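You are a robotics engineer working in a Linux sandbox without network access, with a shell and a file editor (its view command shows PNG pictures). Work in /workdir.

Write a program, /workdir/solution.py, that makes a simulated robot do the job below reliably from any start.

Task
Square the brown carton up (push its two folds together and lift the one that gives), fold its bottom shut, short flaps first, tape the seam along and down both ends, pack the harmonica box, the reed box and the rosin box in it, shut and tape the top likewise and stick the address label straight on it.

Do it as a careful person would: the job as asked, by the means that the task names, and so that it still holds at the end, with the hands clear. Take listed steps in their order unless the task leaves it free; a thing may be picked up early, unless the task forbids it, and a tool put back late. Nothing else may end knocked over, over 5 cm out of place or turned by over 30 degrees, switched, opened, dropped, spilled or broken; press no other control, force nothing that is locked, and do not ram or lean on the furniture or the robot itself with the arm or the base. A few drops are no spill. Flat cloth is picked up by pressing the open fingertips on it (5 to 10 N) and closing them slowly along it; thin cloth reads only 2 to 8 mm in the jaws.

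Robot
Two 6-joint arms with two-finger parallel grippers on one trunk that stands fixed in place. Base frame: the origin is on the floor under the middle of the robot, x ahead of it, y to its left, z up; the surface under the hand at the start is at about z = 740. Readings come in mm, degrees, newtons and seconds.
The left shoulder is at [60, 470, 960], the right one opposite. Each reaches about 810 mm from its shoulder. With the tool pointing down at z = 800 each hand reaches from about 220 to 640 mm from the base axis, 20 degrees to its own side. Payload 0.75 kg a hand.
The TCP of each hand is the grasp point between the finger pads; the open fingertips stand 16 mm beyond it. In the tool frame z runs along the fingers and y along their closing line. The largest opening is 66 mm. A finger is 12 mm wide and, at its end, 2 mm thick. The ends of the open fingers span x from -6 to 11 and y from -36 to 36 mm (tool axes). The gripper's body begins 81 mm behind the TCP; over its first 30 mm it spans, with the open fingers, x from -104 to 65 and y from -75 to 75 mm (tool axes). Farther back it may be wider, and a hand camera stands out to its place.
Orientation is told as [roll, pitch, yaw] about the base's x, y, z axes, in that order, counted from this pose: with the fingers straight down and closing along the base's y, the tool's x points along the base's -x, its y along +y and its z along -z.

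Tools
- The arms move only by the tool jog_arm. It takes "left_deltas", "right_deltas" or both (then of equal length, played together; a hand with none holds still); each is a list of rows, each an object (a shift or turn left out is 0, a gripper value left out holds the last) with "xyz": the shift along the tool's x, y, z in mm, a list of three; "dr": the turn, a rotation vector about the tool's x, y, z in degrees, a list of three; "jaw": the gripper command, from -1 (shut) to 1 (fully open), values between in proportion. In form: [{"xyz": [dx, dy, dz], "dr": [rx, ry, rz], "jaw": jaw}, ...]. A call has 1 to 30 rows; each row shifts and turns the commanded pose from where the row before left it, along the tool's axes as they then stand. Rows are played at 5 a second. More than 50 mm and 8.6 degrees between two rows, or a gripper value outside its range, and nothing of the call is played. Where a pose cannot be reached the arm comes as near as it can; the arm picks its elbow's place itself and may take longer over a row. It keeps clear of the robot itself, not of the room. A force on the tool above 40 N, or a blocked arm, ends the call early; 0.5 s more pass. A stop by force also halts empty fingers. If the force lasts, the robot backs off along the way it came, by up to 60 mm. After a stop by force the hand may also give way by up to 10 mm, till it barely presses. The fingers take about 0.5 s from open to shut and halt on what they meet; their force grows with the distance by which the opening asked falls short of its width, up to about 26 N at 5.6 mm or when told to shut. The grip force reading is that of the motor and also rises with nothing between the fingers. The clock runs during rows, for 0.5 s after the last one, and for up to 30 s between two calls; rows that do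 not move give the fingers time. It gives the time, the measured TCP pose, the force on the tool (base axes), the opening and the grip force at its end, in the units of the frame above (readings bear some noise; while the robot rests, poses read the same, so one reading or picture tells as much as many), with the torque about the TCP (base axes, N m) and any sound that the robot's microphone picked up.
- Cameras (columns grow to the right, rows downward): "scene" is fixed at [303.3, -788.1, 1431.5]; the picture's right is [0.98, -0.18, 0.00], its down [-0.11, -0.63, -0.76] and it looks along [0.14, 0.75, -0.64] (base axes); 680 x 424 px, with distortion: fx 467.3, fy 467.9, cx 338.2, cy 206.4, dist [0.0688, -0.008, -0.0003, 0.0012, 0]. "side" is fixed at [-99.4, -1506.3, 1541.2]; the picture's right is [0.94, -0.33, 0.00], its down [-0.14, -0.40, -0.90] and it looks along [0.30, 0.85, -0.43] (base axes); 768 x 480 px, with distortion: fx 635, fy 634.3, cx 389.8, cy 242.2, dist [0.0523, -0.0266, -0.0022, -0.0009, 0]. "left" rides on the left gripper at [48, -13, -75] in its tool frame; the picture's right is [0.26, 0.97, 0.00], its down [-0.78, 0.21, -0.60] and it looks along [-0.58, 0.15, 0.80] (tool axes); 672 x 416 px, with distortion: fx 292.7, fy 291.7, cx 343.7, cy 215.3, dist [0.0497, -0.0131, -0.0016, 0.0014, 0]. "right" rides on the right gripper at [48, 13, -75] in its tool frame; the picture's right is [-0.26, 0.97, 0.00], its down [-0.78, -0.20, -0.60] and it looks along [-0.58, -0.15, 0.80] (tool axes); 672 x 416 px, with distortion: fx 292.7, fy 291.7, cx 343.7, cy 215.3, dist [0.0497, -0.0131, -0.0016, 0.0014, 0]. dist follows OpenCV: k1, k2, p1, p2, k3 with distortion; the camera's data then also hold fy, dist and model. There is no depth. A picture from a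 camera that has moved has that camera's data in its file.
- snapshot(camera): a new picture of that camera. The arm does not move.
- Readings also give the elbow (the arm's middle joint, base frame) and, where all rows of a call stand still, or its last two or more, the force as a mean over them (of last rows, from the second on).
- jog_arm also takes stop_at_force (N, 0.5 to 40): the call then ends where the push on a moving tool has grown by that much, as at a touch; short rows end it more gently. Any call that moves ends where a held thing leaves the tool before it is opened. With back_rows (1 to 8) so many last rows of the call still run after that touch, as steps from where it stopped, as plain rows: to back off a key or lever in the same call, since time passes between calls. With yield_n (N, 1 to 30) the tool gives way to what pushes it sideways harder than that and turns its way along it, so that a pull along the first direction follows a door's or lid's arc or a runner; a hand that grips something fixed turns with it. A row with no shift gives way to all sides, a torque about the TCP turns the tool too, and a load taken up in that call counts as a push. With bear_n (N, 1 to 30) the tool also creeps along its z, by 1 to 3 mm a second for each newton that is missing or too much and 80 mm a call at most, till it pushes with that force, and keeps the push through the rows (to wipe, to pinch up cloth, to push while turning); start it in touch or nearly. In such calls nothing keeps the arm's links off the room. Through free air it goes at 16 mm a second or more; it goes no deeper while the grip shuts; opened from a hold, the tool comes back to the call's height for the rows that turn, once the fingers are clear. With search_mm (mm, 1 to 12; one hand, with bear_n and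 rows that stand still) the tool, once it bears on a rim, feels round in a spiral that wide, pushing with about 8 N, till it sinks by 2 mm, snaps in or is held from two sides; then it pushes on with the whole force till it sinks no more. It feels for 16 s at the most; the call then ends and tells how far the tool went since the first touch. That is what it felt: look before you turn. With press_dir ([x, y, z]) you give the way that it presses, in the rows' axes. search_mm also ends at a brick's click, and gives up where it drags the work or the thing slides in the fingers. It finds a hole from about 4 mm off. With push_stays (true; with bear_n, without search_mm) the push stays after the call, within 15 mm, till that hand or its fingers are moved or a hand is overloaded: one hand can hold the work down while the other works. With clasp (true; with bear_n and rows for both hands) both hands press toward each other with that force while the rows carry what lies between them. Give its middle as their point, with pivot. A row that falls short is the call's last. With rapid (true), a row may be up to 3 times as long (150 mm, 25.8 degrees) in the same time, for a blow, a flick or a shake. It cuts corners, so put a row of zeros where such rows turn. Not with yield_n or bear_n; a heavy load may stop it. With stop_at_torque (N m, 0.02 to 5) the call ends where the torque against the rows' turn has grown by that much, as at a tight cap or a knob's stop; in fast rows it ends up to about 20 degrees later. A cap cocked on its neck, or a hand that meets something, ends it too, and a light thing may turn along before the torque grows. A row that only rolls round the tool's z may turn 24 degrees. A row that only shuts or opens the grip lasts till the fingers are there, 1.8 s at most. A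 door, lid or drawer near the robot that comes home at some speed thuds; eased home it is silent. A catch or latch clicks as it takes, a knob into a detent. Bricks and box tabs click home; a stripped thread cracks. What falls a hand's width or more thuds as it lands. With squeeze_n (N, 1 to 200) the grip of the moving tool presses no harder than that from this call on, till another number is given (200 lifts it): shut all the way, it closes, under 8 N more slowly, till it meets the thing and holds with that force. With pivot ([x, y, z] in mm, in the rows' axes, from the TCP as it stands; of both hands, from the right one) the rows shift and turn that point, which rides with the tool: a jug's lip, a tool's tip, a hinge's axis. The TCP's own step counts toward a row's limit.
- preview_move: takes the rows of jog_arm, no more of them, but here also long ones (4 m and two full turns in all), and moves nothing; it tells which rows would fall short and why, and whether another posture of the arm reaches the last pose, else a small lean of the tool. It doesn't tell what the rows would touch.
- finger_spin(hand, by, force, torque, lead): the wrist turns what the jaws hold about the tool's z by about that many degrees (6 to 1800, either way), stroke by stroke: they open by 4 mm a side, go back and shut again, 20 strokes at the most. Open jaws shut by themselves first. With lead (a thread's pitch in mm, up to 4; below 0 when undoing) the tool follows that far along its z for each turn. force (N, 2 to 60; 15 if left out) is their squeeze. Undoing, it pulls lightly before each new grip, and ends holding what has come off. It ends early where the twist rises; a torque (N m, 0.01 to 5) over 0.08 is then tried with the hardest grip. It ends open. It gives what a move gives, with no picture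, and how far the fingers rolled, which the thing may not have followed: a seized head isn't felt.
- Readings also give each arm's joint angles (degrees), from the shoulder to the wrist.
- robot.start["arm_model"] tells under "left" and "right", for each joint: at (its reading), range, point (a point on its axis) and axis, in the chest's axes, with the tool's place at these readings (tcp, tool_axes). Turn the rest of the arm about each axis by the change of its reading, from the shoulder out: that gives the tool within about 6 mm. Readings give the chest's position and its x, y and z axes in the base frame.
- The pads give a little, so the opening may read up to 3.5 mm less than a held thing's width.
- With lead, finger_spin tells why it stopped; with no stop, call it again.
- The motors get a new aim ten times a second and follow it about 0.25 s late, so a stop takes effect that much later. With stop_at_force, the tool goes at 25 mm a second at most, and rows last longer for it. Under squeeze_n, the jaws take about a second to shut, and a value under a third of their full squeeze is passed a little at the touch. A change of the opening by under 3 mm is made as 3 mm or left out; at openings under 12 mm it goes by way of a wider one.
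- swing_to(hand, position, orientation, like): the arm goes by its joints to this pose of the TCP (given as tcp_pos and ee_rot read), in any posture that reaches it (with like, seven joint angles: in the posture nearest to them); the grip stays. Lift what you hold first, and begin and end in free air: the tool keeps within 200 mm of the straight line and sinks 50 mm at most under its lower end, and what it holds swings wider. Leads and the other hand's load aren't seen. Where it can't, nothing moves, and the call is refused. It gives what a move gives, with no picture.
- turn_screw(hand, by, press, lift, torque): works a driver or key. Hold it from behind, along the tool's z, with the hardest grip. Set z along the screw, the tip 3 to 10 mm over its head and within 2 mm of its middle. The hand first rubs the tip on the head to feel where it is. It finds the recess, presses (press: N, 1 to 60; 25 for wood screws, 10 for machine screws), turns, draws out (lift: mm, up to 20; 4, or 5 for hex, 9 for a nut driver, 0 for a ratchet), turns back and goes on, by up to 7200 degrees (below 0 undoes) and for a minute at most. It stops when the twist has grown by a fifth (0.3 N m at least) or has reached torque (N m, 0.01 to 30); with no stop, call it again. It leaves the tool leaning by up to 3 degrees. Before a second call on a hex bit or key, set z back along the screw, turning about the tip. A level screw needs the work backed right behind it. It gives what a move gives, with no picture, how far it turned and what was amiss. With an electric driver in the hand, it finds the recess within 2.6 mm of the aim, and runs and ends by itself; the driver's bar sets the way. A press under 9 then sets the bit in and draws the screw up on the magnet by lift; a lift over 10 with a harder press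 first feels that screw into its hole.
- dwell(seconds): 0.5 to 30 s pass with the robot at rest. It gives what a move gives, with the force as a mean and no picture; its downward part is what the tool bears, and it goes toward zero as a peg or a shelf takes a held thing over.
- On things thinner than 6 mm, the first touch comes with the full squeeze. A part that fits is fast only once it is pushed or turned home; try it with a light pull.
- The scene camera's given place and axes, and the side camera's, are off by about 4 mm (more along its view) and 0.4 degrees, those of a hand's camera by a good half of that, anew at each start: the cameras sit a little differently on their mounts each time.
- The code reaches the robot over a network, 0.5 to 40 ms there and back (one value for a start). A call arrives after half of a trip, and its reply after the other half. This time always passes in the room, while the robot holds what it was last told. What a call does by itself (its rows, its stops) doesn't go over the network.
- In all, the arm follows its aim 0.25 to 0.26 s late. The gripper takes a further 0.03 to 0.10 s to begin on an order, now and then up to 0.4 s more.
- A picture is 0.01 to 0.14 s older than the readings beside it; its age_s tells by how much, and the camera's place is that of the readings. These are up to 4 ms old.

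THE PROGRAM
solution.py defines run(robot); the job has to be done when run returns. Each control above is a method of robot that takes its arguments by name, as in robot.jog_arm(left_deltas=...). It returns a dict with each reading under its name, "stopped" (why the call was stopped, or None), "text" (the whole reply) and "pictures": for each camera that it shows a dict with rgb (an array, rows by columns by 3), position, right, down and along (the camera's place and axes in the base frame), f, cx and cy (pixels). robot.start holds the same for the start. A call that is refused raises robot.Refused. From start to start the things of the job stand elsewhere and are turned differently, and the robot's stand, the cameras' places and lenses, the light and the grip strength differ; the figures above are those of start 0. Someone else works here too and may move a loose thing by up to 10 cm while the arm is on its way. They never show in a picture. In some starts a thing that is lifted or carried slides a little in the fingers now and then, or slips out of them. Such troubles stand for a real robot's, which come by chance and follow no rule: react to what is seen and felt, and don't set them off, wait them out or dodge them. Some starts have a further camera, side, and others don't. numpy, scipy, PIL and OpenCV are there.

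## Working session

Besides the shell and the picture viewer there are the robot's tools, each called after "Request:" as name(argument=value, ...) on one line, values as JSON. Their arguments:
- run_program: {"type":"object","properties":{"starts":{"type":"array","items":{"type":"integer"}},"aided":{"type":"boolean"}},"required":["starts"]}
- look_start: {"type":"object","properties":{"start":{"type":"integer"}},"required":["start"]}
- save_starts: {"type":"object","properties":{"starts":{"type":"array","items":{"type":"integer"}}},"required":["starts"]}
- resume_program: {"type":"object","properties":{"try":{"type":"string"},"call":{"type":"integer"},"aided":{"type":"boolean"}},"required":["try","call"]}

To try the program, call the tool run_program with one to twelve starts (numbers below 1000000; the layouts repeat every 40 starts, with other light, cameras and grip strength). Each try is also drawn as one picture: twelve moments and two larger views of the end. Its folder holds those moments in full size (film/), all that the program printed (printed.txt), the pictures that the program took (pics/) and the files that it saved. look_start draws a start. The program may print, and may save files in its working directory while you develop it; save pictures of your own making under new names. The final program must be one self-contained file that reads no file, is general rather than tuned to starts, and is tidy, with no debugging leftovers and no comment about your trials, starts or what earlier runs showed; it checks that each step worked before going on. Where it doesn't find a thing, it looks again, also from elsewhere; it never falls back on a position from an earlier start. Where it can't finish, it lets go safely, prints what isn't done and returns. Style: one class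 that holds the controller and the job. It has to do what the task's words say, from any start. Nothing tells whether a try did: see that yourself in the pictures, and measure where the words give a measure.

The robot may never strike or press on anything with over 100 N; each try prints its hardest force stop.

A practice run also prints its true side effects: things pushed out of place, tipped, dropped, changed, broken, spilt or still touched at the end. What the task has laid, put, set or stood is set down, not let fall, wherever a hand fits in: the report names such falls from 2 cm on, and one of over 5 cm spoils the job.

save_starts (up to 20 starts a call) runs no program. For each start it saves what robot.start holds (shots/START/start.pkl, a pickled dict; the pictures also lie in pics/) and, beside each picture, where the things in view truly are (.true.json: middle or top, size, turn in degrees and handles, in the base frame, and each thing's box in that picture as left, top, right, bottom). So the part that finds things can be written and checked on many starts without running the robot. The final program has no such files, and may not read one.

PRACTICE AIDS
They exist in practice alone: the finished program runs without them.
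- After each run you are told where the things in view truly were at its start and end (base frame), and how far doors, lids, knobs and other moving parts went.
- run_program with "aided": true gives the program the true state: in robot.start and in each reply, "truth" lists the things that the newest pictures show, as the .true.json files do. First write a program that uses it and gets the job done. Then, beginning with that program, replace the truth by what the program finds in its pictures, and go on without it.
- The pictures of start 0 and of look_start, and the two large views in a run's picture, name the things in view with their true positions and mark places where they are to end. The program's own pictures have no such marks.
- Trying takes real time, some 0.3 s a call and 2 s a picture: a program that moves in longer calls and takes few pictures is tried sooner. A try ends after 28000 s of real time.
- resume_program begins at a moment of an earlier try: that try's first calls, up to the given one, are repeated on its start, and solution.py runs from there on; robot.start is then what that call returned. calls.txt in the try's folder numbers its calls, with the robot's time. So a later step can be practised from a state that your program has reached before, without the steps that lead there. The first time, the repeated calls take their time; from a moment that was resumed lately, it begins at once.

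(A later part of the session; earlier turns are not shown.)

```bash
cd /workdir; cat work/src/50_square.py work/src/52_stand.py work/src/58_pack.py work/src/90_job.py
```

```text
    # ---- Squaring the carton

    def square_up(self, over=138):
        """Pushes the carton's two folds together, lifts the one that gives, and bends the creases so that they stay square."""
        carton = self.things["carton"]
        fold, angle = placed(carton.frame, LEFT_FOLD), 0 if carton.shape is flat_shape else carton.extras[0]

        def follow(step=8, **ways):
            self.follow({hand: [placed(fold, pose) for pose in poses] for hand, poses in ways.items()}, step=step)

        def ready(hand, way, options=((),)):
            return self.ready_one(hand, lambda *option: [placed(fold, pose) for pose in way(*option)], options, ignore=("carton",))[1]

        self.grip({LEFT: 0, RIGHT: 0})
        roll, = ready(LEFT, stopping, [(90,), (-90,)])
        if angle < 9:
            ready(RIGHT, poking)
            self.confirm("carton")
            follow(6, left=[stop(roll, 0, 0, 12)], right=[poke(0, 0, 10, -4)])
            self.confirm("carton")
            self.hope_for(tube_shape, extras=(15,))
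            self.touch_table(LEFT, 4)
            self.touch_table(RIGHT, 4.5)
            follow(6, left=[stop(roll, 0)], right=[poke(0, 0)])
            self.show("in")
            angles = [0, 4, 8, 16, 25, 35, 45, 55, 65, 55, 45, 35, 25]
            pushes = np.interp(angles, (8, 25), (1.2, 0.3))
            follow(left=[stop(roll, push) for push in pushes[:9]], right=[poke(*step) for step in zip(angles, pushes)][:9])
            self.show("65")
            follow(left=[stop(roll, push) for push in pushes[9:]], right=[poke(*step) for step in zip(angles, pushes)][9:])
            follow(right=[poke(25, 0, 20, 8), poke(25, 0, 30, 60)])
            self.show("poked")
            angle = 14
        else:
            follow(6, left=[stop(roll, 0, 0, 12), stop(roll)])
        self.grip({RIGHT: OPENING})
        twist, = ready(RIGHT, lambda roll: forking(roll, angle), [(90,), (-90,)])
        follow(20, right=[fork(twist, angle, 0, 0, 25, 8)])
        follow(right=[fork(twist, angle, 0, 0, 0, 3), *[fork(twist, a) for a in np.linspace(angle, 70, 10)[1:]]])
        self.show("70")
        follow(left=[stop(roll, 0, 0, 0, 12), stop(roll, 0, SHIFT, 0, 10)], right=[fork(twist, 70), fork(twist, 70, SHIFT)])
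        follow(right=[fork(twist, a, SHIFT) for a in (76, 82, 87)])
        for _ in range(3):
            pushed = (self.miss(LEFT) @ fold[1])[1] + 2
            lead = pushed - (self.miss(RIGHT) @ fold[1])[1]
            follow(right=[fork(twist, 87, SHIFT - lead)])
        self.show("87")
        follow(10, left=[stop(roll, 0, SHIFT, 30, 20), stop(roll, 0, SHIFT, 90, 70)],
               right=[fork(twist, 92, SHIFT - lead), fork(twist, 100, SHIFT - (lead + pushed) / 2)])
        self.travel(LEFT, REST)
        angles = np.linspace(104, over, 10)
        slides = [SHIFT - pushed + max(0, 170 * (cos(110) - cos(a))) for a in angles]
        self.hoped = [thing(tube_shape, "brown", placed(carton.frame, level(slides[-1], 0, 0, 0)), (a,)) for a in (90, 60, 15)]
        follow(6, right=[fork(twist, *step) for step in zip(angles, slides)])
        self.show("over")
        for _ in range(2):
            self.call("dwell", seconds=30)
        self.show("dwelt")
        follow(right=[*[fork(twist, a, slides[-1]) for a in np.linspace(over, 88, 10)], fork(twist, 88, slides[-1], 0, 20, 45)])
        self.show("free")
        self.review()

    def touch_table(self, hand, depth):
        """With the fingertips aimed depth into the table: takes the height at which they rest as the table's."""
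        self.note("touch", hand, self.miss(hand)[2] - depth)
        self.shift[hand] = self.shift[hand] - np.clip(self.miss(hand)[2] - depth, -2, 2) * UP

    def stand_up(self):
        """Takes the lying tube by its upper near flap and stands it at the folding place, that end up."""
        tube, place = placed(self.things["carton"].frame, TUBE), self.folding_place()
        swing = turn_between(tube[1], place[1])[2]

        def tipped(pitch, lift):
            """The tube pitched up over its far lower edge, which is drawn to its place on the way."""
            late = max(pitch, 60)
            frame = tube[1] @ rz((late - 60) / 30 * swing)
            first = tube[0] + tube[1] @ vec(85 * cos(self.things["carton"].extras[0]), -TALL, 0)
            last = place[0] + frame @ (vec(0, -BREADTH, 0) + rx(90 - late) @ vec(0, 2 * BREADTH, 2 * TALL))
            axes = frame @ rx(90 - pitch)
            centre = first + min(pitch / 50, 1) * (last - first) - axes @ vec(0, BREADTH, TALL)
            return vec(*centre[:2], TABLE + BREADTH * cos(pitch) + TALL * sin(pitch) + lift), axes

        def clears(track):
            rim = rim_of(LENGTH, BREADTH, (-TALL, -WALL))
            return all(room_between(carried(box, rim), self.room["label"]) > 15 for box in track[3:])

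        # It is turned in the air and set down straight: dragged over the table, it would be pulled out of square.
        tracks = [[tipped(pitch, lift * min(pitch / 60, 1)) for pitch in (0, 10, 20, 30, 40, 50, 60, 68, 76, 84, 90)] for lift in (35, 55, 75, 95)]
        track = [*next(filter(clears, tracks), tracks[-1]), tipped(90, 2)]
        self.note("lift", track[-2][0][2] - TABLE - TALL)

        def way(*hold):
            return [on_tube(track[0], *hold, 50), *[on_tube(box, *hold) for box in track], on_tube(track[-1], *hold, 50)]

        self.grip({LEFT: 48})
        poses, _ = self.ready_one(LEFT, way, TUBE_HOLDS, ignore=("carton",))
        self.confirm("carton", LEFT)
        self.go(LEFT, poses[1], step=10)
        self.grip({LEFT: 0})
        self.check_grip(LEFT, "flap", 3)
        self.hope_for(upturned_shape, shifted(place, (TALL + WALL) * UP), (0,) * 5)
        self.show("pinched")
        self.go(LEFT, *poses[2:-1], step=10, angle=3)
        self.grip({LEFT: 40})
        self.go(LEFT, poses[-1], step=10)
        self.show("free")
        self.review()

    # ---- Moving the small boxes

    def plan_carry(self, name, frame, routes):
        """The best way to take a small box at frame and set it down along one of routes, lists of its poses; or None."""
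        _, width, height = self.things[name].extras
        opening = min(OPENING, width + 16)
        for hand in HANDS:
            plans = []
            for tilt, roll in itertools.product((0, 12, -12, 22, -22, 40, -40), (0, 180)):
                grasp = tip_at((0, 0, 8 - height / 2), lean(0, tilt, roll))
                tool = placed(frame, grasp)
                first, path = self.rate(hand, [shifted(tool, 70 * UP), tool], (name,), opening)
                if first > 0:
                    fingers = self.balls(hand, path[1], opening)[:2 * len(FINGER)]
                    first = min(first, 2 * room_between(fingers, self.obstacles("table", name)) + 12)
                for route in routes if first > 0 else ():
                    second, later = self.rate(hand, [placed(pose, grasp) for pose in route], (name,), width + 10)
                    if second > 0:
                        plans.append(SimpleNamespace(merit=min(first, second) + 0.05 * (first + second), hand=hand, grasp=grasp,
                                                     opening=opening, first=path[0], later=later[0], route=route))
            if plans:
                return max(plans, key=lambda plan: plan.merit)
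        return None

    def draw_near(self, name, routes):
        """Drags a small box that no hand can take to a place at which one can."""
        box = self.things[name]
        start, (length, width, height) = box.frame, box.extras
        spots = [vec(x * (length / 2 - 9), y * (width / 2 - 9), height / 2) for x in (0, 1, -1) for y in (0, 1, -1)]
        obstacles = self.obstacles("table", name)
        least = min(room_between(footprint(box, start), obstacles), 5) - 2
        for by in sorted(itertools.product(range(-160, 161, 20), repeat=2), key=lambda by: math.hypot(*by))[1:]:
            goal = shifted(start, (*by, 0))
            if (goal[0][0] > self.edge + 25 and all(room_between(footprint(box, frame), obstacles) > least for frame in between(start, goal, 8))
                    and all(self.plan_carry(name, frame, routes) for frame in between(start, goal, 4)[2:]) and self.drag_alone(name, goal, spots)):
                return
        raise RuntimeError(f"no hand finds a way to move the {name}")

    def carry(self, name, routes):
        """Takes a small box and sets it down along the best of routes, lists of its poses."""
        self.handled = name
        for _ in range(3):
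            plan = self.plan_carry(name, self.things[name].frame, routes)
            if plan:
                break
            self.draw_near(name, routes)
        else:
            raise RuntimeError(f"the {name} doesn't come within reach")
        hand, (length, width, _) = plan.hand, self.things[name].extras
        self.note(name, hand, plan.grasp[1][:, 2], "score %.0f" % plan.merit)
        self.clear_for(hand)
        self.grip({hand: OPENING})
        self.travel(hand, plan.first)
        above = shifted(placed(self.confirm(name, hand), plan.grasp), 28 * UP)
        self.go(hand, above)
        tool = placed(self.confirm(name, hand), plan.grasp)
        self.grip({hand: plan.opening})
        self.settle({hand: shifted(tool, 28 * UP)})
        self.nudge(hand, -28 * UP, step=8)
        self.grip({hand: 0}, squeeze_n=10)
        self.show("gripped")
        self.take(hand, name, width, plan.grasp, vec(*[(x * (length - width), 0, 0, width / 2) for x in (-0.5, 0, 0.5)]))
        self.go(hand, shifted(tool, 70 * UP), step=10)
        self.travel(hand, plan.later)
        self.set_down(hand, plan.route, width + 8)

    def check_grip(self, hand, name, width):
        if not max(width - 6, 0.6) < self.gap(hand) < width + 4:
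            raise RuntimeError(f"the {name} isn't in the {hand} hand")

    def check_hold(self, hand):
        if self.gap(hand) < 12:
            raise RuntimeError(f"the {self.holds[hand]} has slipped from the {hand} hand")

    def take(self, hand, name, width, grasp, balls, weight=0):
        """Checks that a hand holds a thing, which is these balls in its own frame, and from now on counts it as its load."""
        self.check_grip(hand, name, width)
        inside = seen_from(grasp, ORIGIN)
        self.holds[hand], self.grasp[hand], self.load[hand] = name, grasp, carried(inside, balls)
        self.burden[hand] = weight, inside[0]
        del self.room[name]

    def set_down(self, hand, route, opening):
        """Takes what a hand holds along route, a list of its poses, lets go of it and comes back the same way."""
        name = self.holds[hand]
        poses = [placed(pose, self.grasp[hand]) for pose in route]
        self.check_hold(hand)
        self.settle({hand: poses[0]})
        poses = [shifted(pose, self.goal(hand)[0] - poses[0][0]) for pose in poses]
        self.go(hand, *poses[1:-1], shifted(poses[-1], 10 * UP), step=12)
        self.go(hand, poses[-1], step=4)
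        self.check_hold(hand)
        self.show("down")
        self.unload(hand)
        self.go(hand, poses[-1], hold=1)
        self.grip({hand: opening}, squeeze_n=200)
        self.register(name, moved(self.things[name], level(*route[-1][0], yaw_of(route[-1]))))
        self.handled = None
        self.go(hand, *poses[-2::-1], step=12)
        self.grip({hand: OPENING})

    def unload(self, hand):
        self.holds[hand], self.load[hand], self.burden[hand] = None, np.zeros((0, 4)), (0, np.zeros(3))

    def pack(self, name):
        """Sets a box into the carton: the two long ones side by side in its middle, the small one on them."""
        top = self.things["carton"].frame
        side = {"reed box": 1, "harmonica box": -1, "rosin box": 0}[name]
        floor = -95 if side else max(self.things[other].extras[2] for other in ITEMS if other != name) - 96
        _, width, height = self.things[name].extras
        rest = floor + width / 2 * sin(15 * abs(side)) + height / 2 * cos(15 * side)
        steps = [(0, 135, 0), (0, 20, 0), (0, rest + 35, 0), (28, rest + 27, 15), (28, rest, 15)]
        self.room["carton"] = blocks(top, *[((s * (LENGTH - 2), 0, -8), (4, 2 * BREADTH, 188)) for s in (1, -1)],
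                                     *[((0, s * (BREADTH - 2), -8), (2 * LENGTH, 4, 188)) for s in (1, -1)])
        self.carry(name, [[placed(top, (vec(0, y * side, z), rx(roll * side) @ rz(about))) for y, z, roll in steps] for about in (0, 180)])
        self.register("carton", self.things["carton"])
        self.handled = name
        if not self.is_packed(name):
            raise RuntimeError(f"the {name} isn't in the carton")
        self.handled = None

    def is_packed(self, name):
        """Looks into the open carton, and tells whether a small box is in it."""
        top = self.things["carton"].frame
        self.clear_for(LEFT)
        view = self.look(LEFT, top[0] - 75 * UP, itertools.product((yaw_of(top), yaw_of(top) + 180), (0, 8), (350, 400)))
        points = carried(top, lattice(range(-110, 111, 5), range(-75, 76, 5), (-65,)))[:, :3]
        shown = sample(likeness(view, ITEM_COLOURS[name]), project(view, self.eye(view), points)[None]) > 0.3
        self.note("inside", name, 25 * shown.sum())
        if 25 * shown.sum() < 700:
            return False
        self.room.pop(name, None)
        self.done.add(f"pack the {name}")
        return True

    # ---- The job

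    def next_step(self):
        """What is to be done next as the things were last seen: its name, a method and its arguments. None when all is done."""
        carton = self.things["carton"]
        if self.things["gun"].shape is overturned_shape:
            return "turn the gun back over", self.right_gun
        if self.lies_flat():
            flat = self.squaring_place()
            if flat is None or self.gun_room(TAPING_GRASP) < 1:
                return "move the gun aside", self.move_gun_aside
            zones = self.zones(flat)
            for name in ITEMS:
                if room_between(footprint(self.things[name], self.things[name].frame), zones) < 0:
                    return f"put the {name} aside", self.park, name, zones
            if flat is not carton.frame:
                return "slide the flat carton clear", self.slide_flat, flat
        if self.lies_flat() or carton.shape is tube_shape and carton.extras[0] < 80:
            return "square the carton", self.square_up
        if carton.shape is tube_shape:
            return "stand the carton up", self.stand_up
        end = "top" if carton.shape is upright_shape else "bottom"
        if f"tape the {end}" not in self.done:
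            return self.closing_step(end)
        if end == "bottom":
            return "turn the carton over", self.turn_over
        for hand in HANDS:
            if self.holds[hand] == "label":
                return "lay the label on", self.stick_label, hand
        if "lay the label on" not in self.done:
            return "take the label", self.take_label
        if "press the label down" not in self.done:
            return "press the label down", self.press_label
        if any(apart(self.things["gun"].frame, self.home) > (20, 12)):
            return "put the gun back", self.move_gun, self.home
        return None

    def closing_step(self, end):
        """The next step with the carton standing and this end of it up."""
        carton = self.things["carton"]
        near, right, far, left, *shear = carton.extras
        aim, place, leeway = "taping", self.taping_place(), vec(11, 4, 3.5)
        if min(near, far) < 22:
            aim, place, leeway = "folding", self.packing_place() if end == "top" else self.folding_place(), vec(35, 9, 3.5)
        moving = f"move the carton for {aim} its {end}"
        leeway *= 0.15 if self.cramped else 1.6 if moving in self.done else 1
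        if any(vec(*apart(carton.frame, place), abs(sum(shear))) > leeway) and min(near, far) < 75:
            return moving, self.tow, place
        for name in ITEMS:
            if end == "top" and f"pack the {name}" not in self.done:
                return f"pack the {name}", self.pack, name
        if min(right, left) < 75:
            return f"fold the short {end} flaps", self.fold_short
        for name, side, angle in (("far", 1, far), ("near", -1, near)):
            if angle < 22:
                return f"fold the {name} {end} flap", self.fold_long, side
        if self.gun_room(TAPING_GRASP) < 0.5:
            return "move the gun aside", self.move_gun_aside
        return f"tape the {end}", self.tape, f"cover the {end} seam"

    def work(self):
        """Takes step after step. After one has failed it lets go, looks afresh and goes on from what it sees."""
        tried, step = [], ("look the table over", self.survey)
        while step:
            name, method, *arguments = step
            if tried.count(name) == (15 if method == self.recover else 5):
                raise RuntimeError(f"it didn't manage to {name}")
            tried.append(name)
            self.stage(name)
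            try:
                method(*arguments)
                self.done.add(name)
                self.cramped &= method == self.recover
                step = self.next_step()
            except RuntimeError as trouble:
                print(f"Couldn't {name}: {trouble}.")
                self.note("TROUBLE", trouble)
                self.cramped |= "reach" in str(trouble)
                step = ("recover", self.recover) if self.home else step

    def recover(self):
        """Lets go, and looks for the carton and for the thing that was being handled."""
        self.let_go()
        self.review()
        name, carton = self.handled, self.things["carton"]
        if name == "gun":
            self.locate_gun(self.things[name].frame)
        elif name and not (carton.shape is upright_shape and max(carton.extras) < 20 and self.is_packed(name)):
            self.locate(name, *[small_box(name, self.things[name].frame, height) for height in ITEMS[name][::-1]], hands=(LEFT,))
        self.handled = None

    def let_go(self):
        """Takes the hands off the work, and puts back the gun or the box that they hold."""
        for hand in HANDS[::-1]:
            name, pose = self.holds[hand], self.pose(hand)
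            if name and name != "label":
                self.grip({hand: 0})
                if self.gap(hand) < 12:
                    under = placed(pose, seen_from(self.grasp[hand], ORIGIN))
                    self.register(name, moved(self.things[name], level(*under[0][:2], self.things[name].frame[0][2], yaw_of(under))))
                    self.unload(hand)
            if not self.holds[hand] and self.gap(hand) < 56:
                self.grip({hand: self.gap(hand) + 10}, squeeze_n=200)
            for away in (shifted(backed(pose, 40), 30 * UP), shifted(pose, 40 * UP), backed(pose, 30)):
                if self.chain({hand: [away]}, self.aimed, 8, 5):
                    self.go(hand, away, step=8)
                    break
        for hand in HANDS:
            if self.holds[hand] not in (None, "label"):
                self.put_back(hand)

    def finish(self):
        """Does the job and takes the hands away. Where it can't finish, it lets go and tells what isn't done."""
        try:
            self.work()
        except RuntimeError as trouble:
            print(f"Giving up, as {trouble}. Not done: {', '.join(step for step in JOB if step not in self.done)}.")
            with contextlib.suppress(RuntimeError):
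                self.let_go()
        for hand in HANDS:
            with contextlib.suppress(RuntimeError):
                self.travel(hand, REST)


def run(robot):
    Packer(robot).finish()
```

```bash
cd /workdir; cat work/src/55_clasp.py work/src/60_fold.py work/src/70_tape.py
```

```text
    # ---- Moving the whole carton

    def tow(self, place):
        """Takes the open carton to place by a long flap. While its walls can shear it is lifted, so that they spring square."""
        carton = self.things["carton"]
        track = between(carton.frame, level(*place[0][:2], carton.frame[0][2], yaw_of(place)), 4)
        lift = 25 * UP * len(carton.extras[4:])

        def way(side, *hold):
            steps = [(track[0], 45), (track[0], 0), *[(shifted(top, lift), 0) for top in track], (track[-1], 0), (track[-1], 45)]
            return [on_flap(top, side, carton.extras[1 + side], *hold, back) for top, back in steps]

        tilts = (85, 75, 62) if carton.extras[3] > 75 else (50, 40, 25)
        self.grip({LEFT: 36})
        poses, _ = self.ready_one(LEFT, way, itertools.product((-1, 1), tilts, (0, 180)), ignore=("carton",))
        self.confirm("carton")
        self.go(LEFT, poses[1], step=8)
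        self.grip({LEFT: 0})
        self.check_grip(LEFT, "flap", 3)
        self.hope_for(frame=track[-1])
        self.go(LEFT, *poses[2:-2], step=8, angle=3, hold=1)
        self.settle({LEFT: poses[-3]}, axes=(1, 1, 0))
        self.show("towed")
        self.go(LEFT, poses[-2], step=8, hold=1)
        self.grip({LEFT: 36})
        self.go(LEFT, poses[-1], step=10)
        self.review()

    def turn_over(self):
        """Lifts the taped carton between the finger pads, rolls it over and sets it down at the packing place."""
        place = self.packing_place()
        top = self.things["carton"].frame
        goal = level(max(place[0][0] + 15, self.edge + BREADTH + 5), -90, top[0][2], yaw_of(place))
        if self.cramped:
            self.drag_alone("carton", (goal[0], top[1]), [UP])
        if any(apart(self.things["carton"].frame, goal) > (50, 14)):
            self.drag("carton", goal, TURNING_SPOTS, HANDS)
        top = self.things["carton"].frame
        swing = turn_between(top[1], place[1])[2]
        first, last = top[0] - 72 * UP, place[0] + 72 * UP
        aloft = vec(*(first + last)[:2] / 2, TABLE + 240)
        steps = [(first + 15 * UP, 0, 25), (first, 0, 4), (first, 0, 0), (first + 90 * UP, 0, 0),
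                 *[(aloft, over, 0) for over in np.linspace(0, 180, 9)], *[(last + up * UP, 180, 0) for up in (100, 15, -2)],
                 (last, 180, 6), (last + 15 * UP, 180, 25)]

        def clasp(hand, box, tilt, off):
            inward = vec(-SIDE[hand], 0, 0)
            pose = touching(-(LENGTH + off) * inward, lean(90 + 90 * SIDE[hand], tilt, 180), inward)
            return pressing(hand, placed(box, pose), (0 if off else 12) * box[1] @ inward)

        def way(hand, sense, skew):
            return [clasp(hand, (middle, top[1] @ rz(swing * over / 180) @ rx(sense * over + skew)), 90 - 12 * cos(over), off) for middle, over, off in steps]

        self.grip({hand: OPENING for hand in HANDS})
        ways, _ = self.ready(way, {hand: [(0,), (18,), (-18,)] for hand in HANDS}, [(1,), (-1,)], ignore=("carton",))
        self.confirm("carton")
        self.follow(part(ways, 1, 3), step=6)
        self.hope_for(upright_shape, shifted(place, UPRIGHT * UP), (0,) * 4)
        self.show("clasp")
        self.follow(part(ways, 3, -2), step=9, angle=4)
        self.show("carried")
        self.follow(part(ways, -2), step=6)
        self.review()

    # ---- Folding the flaps

    def fold_short(self, over=150):
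        """Folds in both short flaps, so far and for so long that they spring back to level."""
        top = self.things["carton"].frame

        def push(hand, tilt, roll, angle, back=0):
            end = SIDE[hand]
            normal = vec(end * cos(angle), 0, sin(angle))
            point = vec(end * 120, 0, -3.5) + 64 * vec(-end * sin(angle), 0, cos(angle)) + (3.5 + back) * normal
            tool = lean(90 + 90 * end, np.interp(angle, (0, 50, 95, 150), (tilt, 42, 42, 8)), roll)
            return placed(top, touching(point, tool, -normal))

        def way(hand, rise, *own):
            hold = hand, *own
            return [shifted(push(*hold, 0, 25 - rise / 5), rise * UP), push(*hold, 0, 12), *[push(*hold, a) for a in np.linspace(0, over, 10)],
                    push(*hold, 120, 5), push(*hold, 95, 10), backed(push(*hold, 90, 30), 70)]

        self.grip({hand: 0 for hand in HANDS})
        ways, _ = self.ready(way, {hand: list(itertools.product((45, 10), (42, 30), (0, 180))) for hand in HANDS}, ignore=("carton",))
        self.confirm("carton")
        for flaps in ((0, 90, 0, 90), (0, 90, 0, 0), (0, 0, 0, 90)):
            self.hope_for(extras=flaps)
        self.follow(part(ways, 1, -3), step=8)
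        for seconds in (4, 8, 16):
            self.settle({hand: ways[hand][-4] for hand in HANDS})
            self.call("dwell", seconds=seconds)
        self.show("dwelt")
        self.follow(part(ways, -3), step=12)
        self.review()

    def fold_long(self, side, angle=80):
        """Takes a long flap by its left edge and turns it in, pressing the carton on the table meanwhile."""
        top, flaps = self.things["carton"].frame, self.things["carton"].extras.copy()
        angles = np.linspace(flaps[1 + side], angle, 9)

        def way(*hold):
            steps = [(angles[0], 55), *[(a, 0) for a in angles], (0.75 * angle, 0), (0.5 * angle, 0), (0.5 * angle, 55)]
            return [on_flap(top, side, a, *hold, back) for a, back in steps]

        self.grip({LEFT: 36})
        poses, _ = self.ready_one(LEFT, way, itertools.product((85, 75), (0, 180)), ignore=("carton",))
        self.confirm("carton")
        self.go(LEFT, poses[1], step=8)
        self.grip({LEFT: 0})
        self.check_grip(LEFT, "flap", 3)
        flaps[1 + side] = 38
        self.hope_for(extras=flaps)
        self.show("pinched")
        forces = np.interp(angles, (0, 20, 45, 80), (8, 9, 5, 2.5))
        self.go(LEFT, *[pressing(LEFT, pose, -force * UP, (0, 0, 0)) for pose, force in zip(poses[1:], forces)], step=6, hold=3)
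        self.show("folded")
        self.go(LEFT, *poses[-3:-1], step=8)
        self.grip({LEFT: 36})
        self.go(LEFT, poses[-1], step=10)
        self.review()

    def hold_shut(self, force=14):
        """Presses the near long flap down with the right hand, then both with the open left fingers astride the seam."""
        top = self.things["carton"].frame

        def helper(tilt, roll, angle, back=0):
            normal = vec(0, -cos(angle), sin(angle))
            point = vec(70, 1.75 - BREADTH, 0) + 58 * vec(0, sin(angle), cos(angle)) + (1.75 + back) * normal
            return placed(top, touching(point, lean(90, tilt, roll), -normal))

        def press(tilt, roll, height):
            return placed(top, tip_at((-75, np.interp(height, (5, 52), (-3, 13)), 2 + height), lean(0, tilt, roll)))

        def way(hand, *hold):
            if hand == LEFT:
                return [press(*hold, 95)] * 6 + [press(*hold, height) for height in (52, 25, 0)]
            return [shifted(helper(*hold, 30, 20), 35 * UP), *[helper(*hold, a) for a in (35, 50, 65, 78, 88, 88, 88, 88)]]

        self.grip({LEFT: OPENING, RIGHT: 0})
        ways, holds = self.ready(way, {LEFT: list(itertools.product((35, 45), (0, 180))),
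                                       RIGHT: list(itertools.product((25, 40), (0, 180)))}, ignore=("carton",))
        self.confirm("carton")
        for angle in (90, 53):
            self.hope_for(extras=(angle, 90, angle, 90))
        self.follow(part(ways, 1, 6), step=8)
        self.settle({RIGHT: ways[RIGHT][5]})
        self.show("near")
        self.things["carton"].extras[0] = 88
        top = self.glance("carton")
        poses = way(LEFT, *holds[LEFT])
        self.go(LEFT, *poses[6:], step=8)
        self.go(LEFT, pressing(LEFT, poses[-1], -force * UP), step=6)
        self.show("both")
        self.nudge(RIGHT, 60 * UP)
        self.things["carton"].extras[:] = 90
        return self.glance("carton")

    # ---- Taping

    def take_gun(self, grasp):
        """Takes the gun, which lies on its side, by its handle."""
        self.handled, gun = "gun", self.things["gun"].frame
        self.grip({RIGHT: OPENING})
        self.ready_one(RIGHT, lambda: [shifted(placed(gun, grasp), up * UP) for up in (80, 0)], ignore=("gun",), gap=50)
        self.go(RIGHT, shifted(placed(self.confirm("gun", RIGHT), grasp), 35 * UP))
        gun = self.confirm("gun", RIGHT)
        tool = placed(gun, grasp)
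        self.grip({RIGHT: 50})
        self.go(RIGHT, tool, step=8)
        self.settle({RIGHT: tool})
        self.grip({RIGHT: 0}, squeeze_n=200)
        self.take(RIGHT, "gun", 23, seen_from(gun, self.pose(RIGHT)), GUN, 4.5)
        self.go(RIGHT, shifted(tool, 30 * UP), shifted(tool, 110 * UP), step=8)
        self.show("lifted", ("scene",))

    def put_back(self, hand, place=None):
        """Lays what a hand holds where it was taken from, or at place; or as near to this as it can."""
        def way(x, about):
            frame = placed(shifted(place or self.things[self.holds[hand]].frame, (x, 0, 0)), level(0, 0, 0, about))
            return [shifted(frame, up * UP) for up in (90, 45, 0)]

        def reached(route):
            return self.best_score(hand, lambda: [placed(pose, self.grasp[hand]) for pose in route[:2]]) > 0

        route = next(filter(reached, itertools.starmap(way, itertools.product((0, 12, -12, 30, 60), (0, 8, -8)))), way(0, 0))
        self.ready_one(hand, lambda: [placed(pose, self.grasp[hand]) for pose in route[:2]])
        self.set_down(hand, route, min(self.gap(hand) + 28, OPENING))

    def move_gun(self, place):
        self.take_gun(self.moving_grasp(self.things["gun"].frame, place) or MOVING_GRASPS[0])
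        self.put_back(RIGHT, place)
        self.confirm("gun", RIGHT)

    def locate_gun(self, frame):
        self.locate("gun", *[thing(shape, "blue", frame) for shape in (gun_shape, overturned_shape)], hands=(RIGHT,))

    def right_gun(self):
        """Lifts the overturned gun by its handle's end till it hangs, turns it about, and lays it at its place on its other side."""
        self.handled, gun = "gun", self.things["gun"].frame
        aloft = vec(380, self.home[0][1], TABLE + 345)

        def way(tilt, roll, about):
            grasp = placed(gun, (vec(-125, 16.5, -4), lean(0, tilt, roll)))
            turning = [(aloft, lean(yaw_of(gun) + share * wrap(yaw_of(self.home) - yaw_of(gun)), 0, roll + share * about))
                       for share in np.linspace(0, 1, 5)]
            arc = [placed(self.home, (vec(150 - 275 * sin(a), -16.5, 248 * cos(a) + 6), lean(0, 30, roll + 180))) for a in range(0, 91, 15)]
            return [shifted(grasp, 70 * UP), grasp, shifted(grasp, gun[1] @ (60, 0, 230)),
                    *turning, shifted(arc[0], 50 * UP), *arc, shifted(arc[-1], 70 * UP)]

        self.clear_for(RIGHT)
        self.grip({RIGHT: OPENING})
        _, hold = self.ready_one(RIGHT, way, itertools.product((0, 25, -25), (0, 180), (180, -180)), ignore=("gun",), gap=50)
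        gun = self.confirm("gun", RIGHT)
        poses = way(*hold)
        self.go(RIGHT, poses[1], step=8)
        self.settle({RIGHT: poses[1]})
        self.grip({RIGHT: 0}, squeeze_n=200)
        self.check_grip(RIGHT, "gun", 23)
        self.go(RIGHT, *poses[2:-1], step=10)
        self.show("laid")
        self.grip({RIGHT: 50})
        self.go(RIGHT, poses[-1], step=10)
        self.locate_gun(self.home)

    def steady(self, top):
        """Presses the shut left fingertips on the far flap, so that the carton stays in place. Gives the pose above that spot."""
        def way(*hold):
            return [placed(top, tip_at((-10, 60 + height / 2, 2 + height), lean(*hold))) for height in (40, 0)]

        self.grip({LEFT: 0})
        (above, on), _ = self.ready_one(LEFT, way, itertools.product((-45, -60, -75), (50, 60), (0, 180)), ignore=("carton",))
        self.go(LEFT, on, pressing(LEFT, on, -15 * UP), step=6)
        return above

    def plan_strip(self, top, grasp, force, dabbing):
        """The stretches of a strip with the gun as square to both ends as the arm can hold it: so it twists least in the fingers."""
        def fits(*pitches):
            found = self.chain({RIGHT: sum(taping(top, grasp, *pitches), [])}, self.aimed, 20, 5)
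            return found and all(q[2] > 20 and self.clearance(RIGHT, q, ("carton",), fingers=False) > 6 for q in found[0][RIGHT])

        high = next(filter(fits, range(124 if dabbing else 128, 96, -4)), 96)
        for low in range(14, 33, 2):
            if fits(high, low):
                self.note("pitches", high, low)
                return taping(top, grasp, high, low, force, dabbing)
        raise RuntimeError("the gun doesn't reach along the seam")

    def roll(self, *poses):
        """Takes the gun along poses, and tells how often tape was heard to unwind."""
        before = len(self.heard)
        self.go(RIGHT, *poses, step=5, hold=1)
        self.note("heard", self.heard[before:])
        return self.heard[before:].count("rip")

    def tape(self, seam):
        """Holds the flaps shut with the left hand, and tapes up the right end, along the seam and down the left end."""
        top = self.hold_shut()
        self.take_gun(TAPING_GRASP)
        score, path = self.rate(RIGHT, sum(taping(top, self.grasp[RIGHT]), []), ("carton",))
        self.note("taping score", score)
        if score < 0:
            raise RuntimeError("the gun doesn't reach along the seam")
        self.travel(RIGHT, path[0])
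        for force, dabbing, rips in ((4.5, False, 2), (4.5, True, 2), (5.5, False, 2), (5.2, True, 1)):
            # The gun's weight swivels it between the pads, by four fifths of what the pictures make of it.
            grasp = between(self.grasp[RIGHT], self.in_hand(RIGHT, (5, 1, 5, 1, 6, 1)), 6)[4]
            top = self.glance("carton")
            up, first, second, down, cut = self.plan_strip(top, grasp, force, dabbing)
            self.go(RIGHT, up[0])
            self.settle({RIGHT: up[0]})
            self.heard = []
            for poses in [[pose] for pose in up[1:]] if dabbing else [up[1:]]:
                self.roll(*poses)
            if " ".join(self.heard).split("snap")[-1].count("rip") >= rips:
                self.show("on"); self.roller(top, grasp)
                break
            self.note("NO RIP")
            self.go(RIGHT, shifted(up[-1], 30 * top[1][:, 0]), up[0], step=8)
        else:
            raise RuntimeError("the tape doesn't stick")
        self.heard = []
        self.roll(*first)
        self.show("half"); self.roller(top, grasp)
        self.go(LEFT, shifted(self.pose(LEFT), 15 * UP), placed(top, tip_at((-130, 30, 60), lean(-10, 45, 0))), step=10)
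        above = self.steady(top)
        self.roll(*second)
        if "snap" not in self.heard:
            self.done.add(seam)
        for deeper in (0, 5):
            self.go(RIGHT, down[0], step=8)
            rips = self.roll(*[shifted(pose, deeper * top[1][:, 0]) for pose in down[1:3]])
            self.show("second"); self.roller(top, grasp)
            self.go(RIGHT, down[3], step=6)
            if rips > 1:
                break
            self.note("NO RIP LEFT")
        self.go(RIGHT, *cut, step=10)
        self.go(LEFT, above, step=10)
        self.put_back(RIGHT)
        self.review()
        self.check_tape()
        if seam not in self.done:
            raise RuntimeError("the strip isn't whole")

    def check_tape(self):
        """Looks along the seam from both ends. Raises unless the flaps are shut and the tape runs down both ends."""
        carton = self.things["carton"]
        if min(carton.extras) < 75:
            raise RuntimeError("the flaps have sprung open")
        for hand in HANDS:
            end, azimuth = SIDE[hand], yaw_of(carton.frame) + 90 + 90 * SIDE[hand]
            view = self.look(hand, carton.frame[0] + carton.frame[1] @ (end * 70, 0, 0),
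                             [(azimuth + by, tilt, 300) for by in (0, -25, 25, -45, 45) for tilt in (40, 55)])
            for xs, zs in ((np.arange(10, 115, 5), (2,)), ((LENGTH,), np.arange(-32, -7, 4))):
                on, beside = (self.brownness(view, carried(carton.frame, lattice(end * vec(*xs), ys, zs))) for ys in ((-8, 8), (-55, 55)))
                self.note("tape", hand, np.percentile(on, (20, 50)) * 100, np.percentile(beside, (50, 90)) * 100)
                if np.percentile(on, 20) < np.median(beside) + 0.025:
                    raise RuntimeError(f"the tape is missing at the {hand} end")

    def brownness(self, view, balls):
        """How deep the colour is at these points: the tape's is deeper than the card's."""
        colours = sample(view.balanced, project(view, self.eye(view), balls[:, :3])[None])[0]
        return 1 - colours[:, 2] / (colours[:, 0] + 0.01)
```

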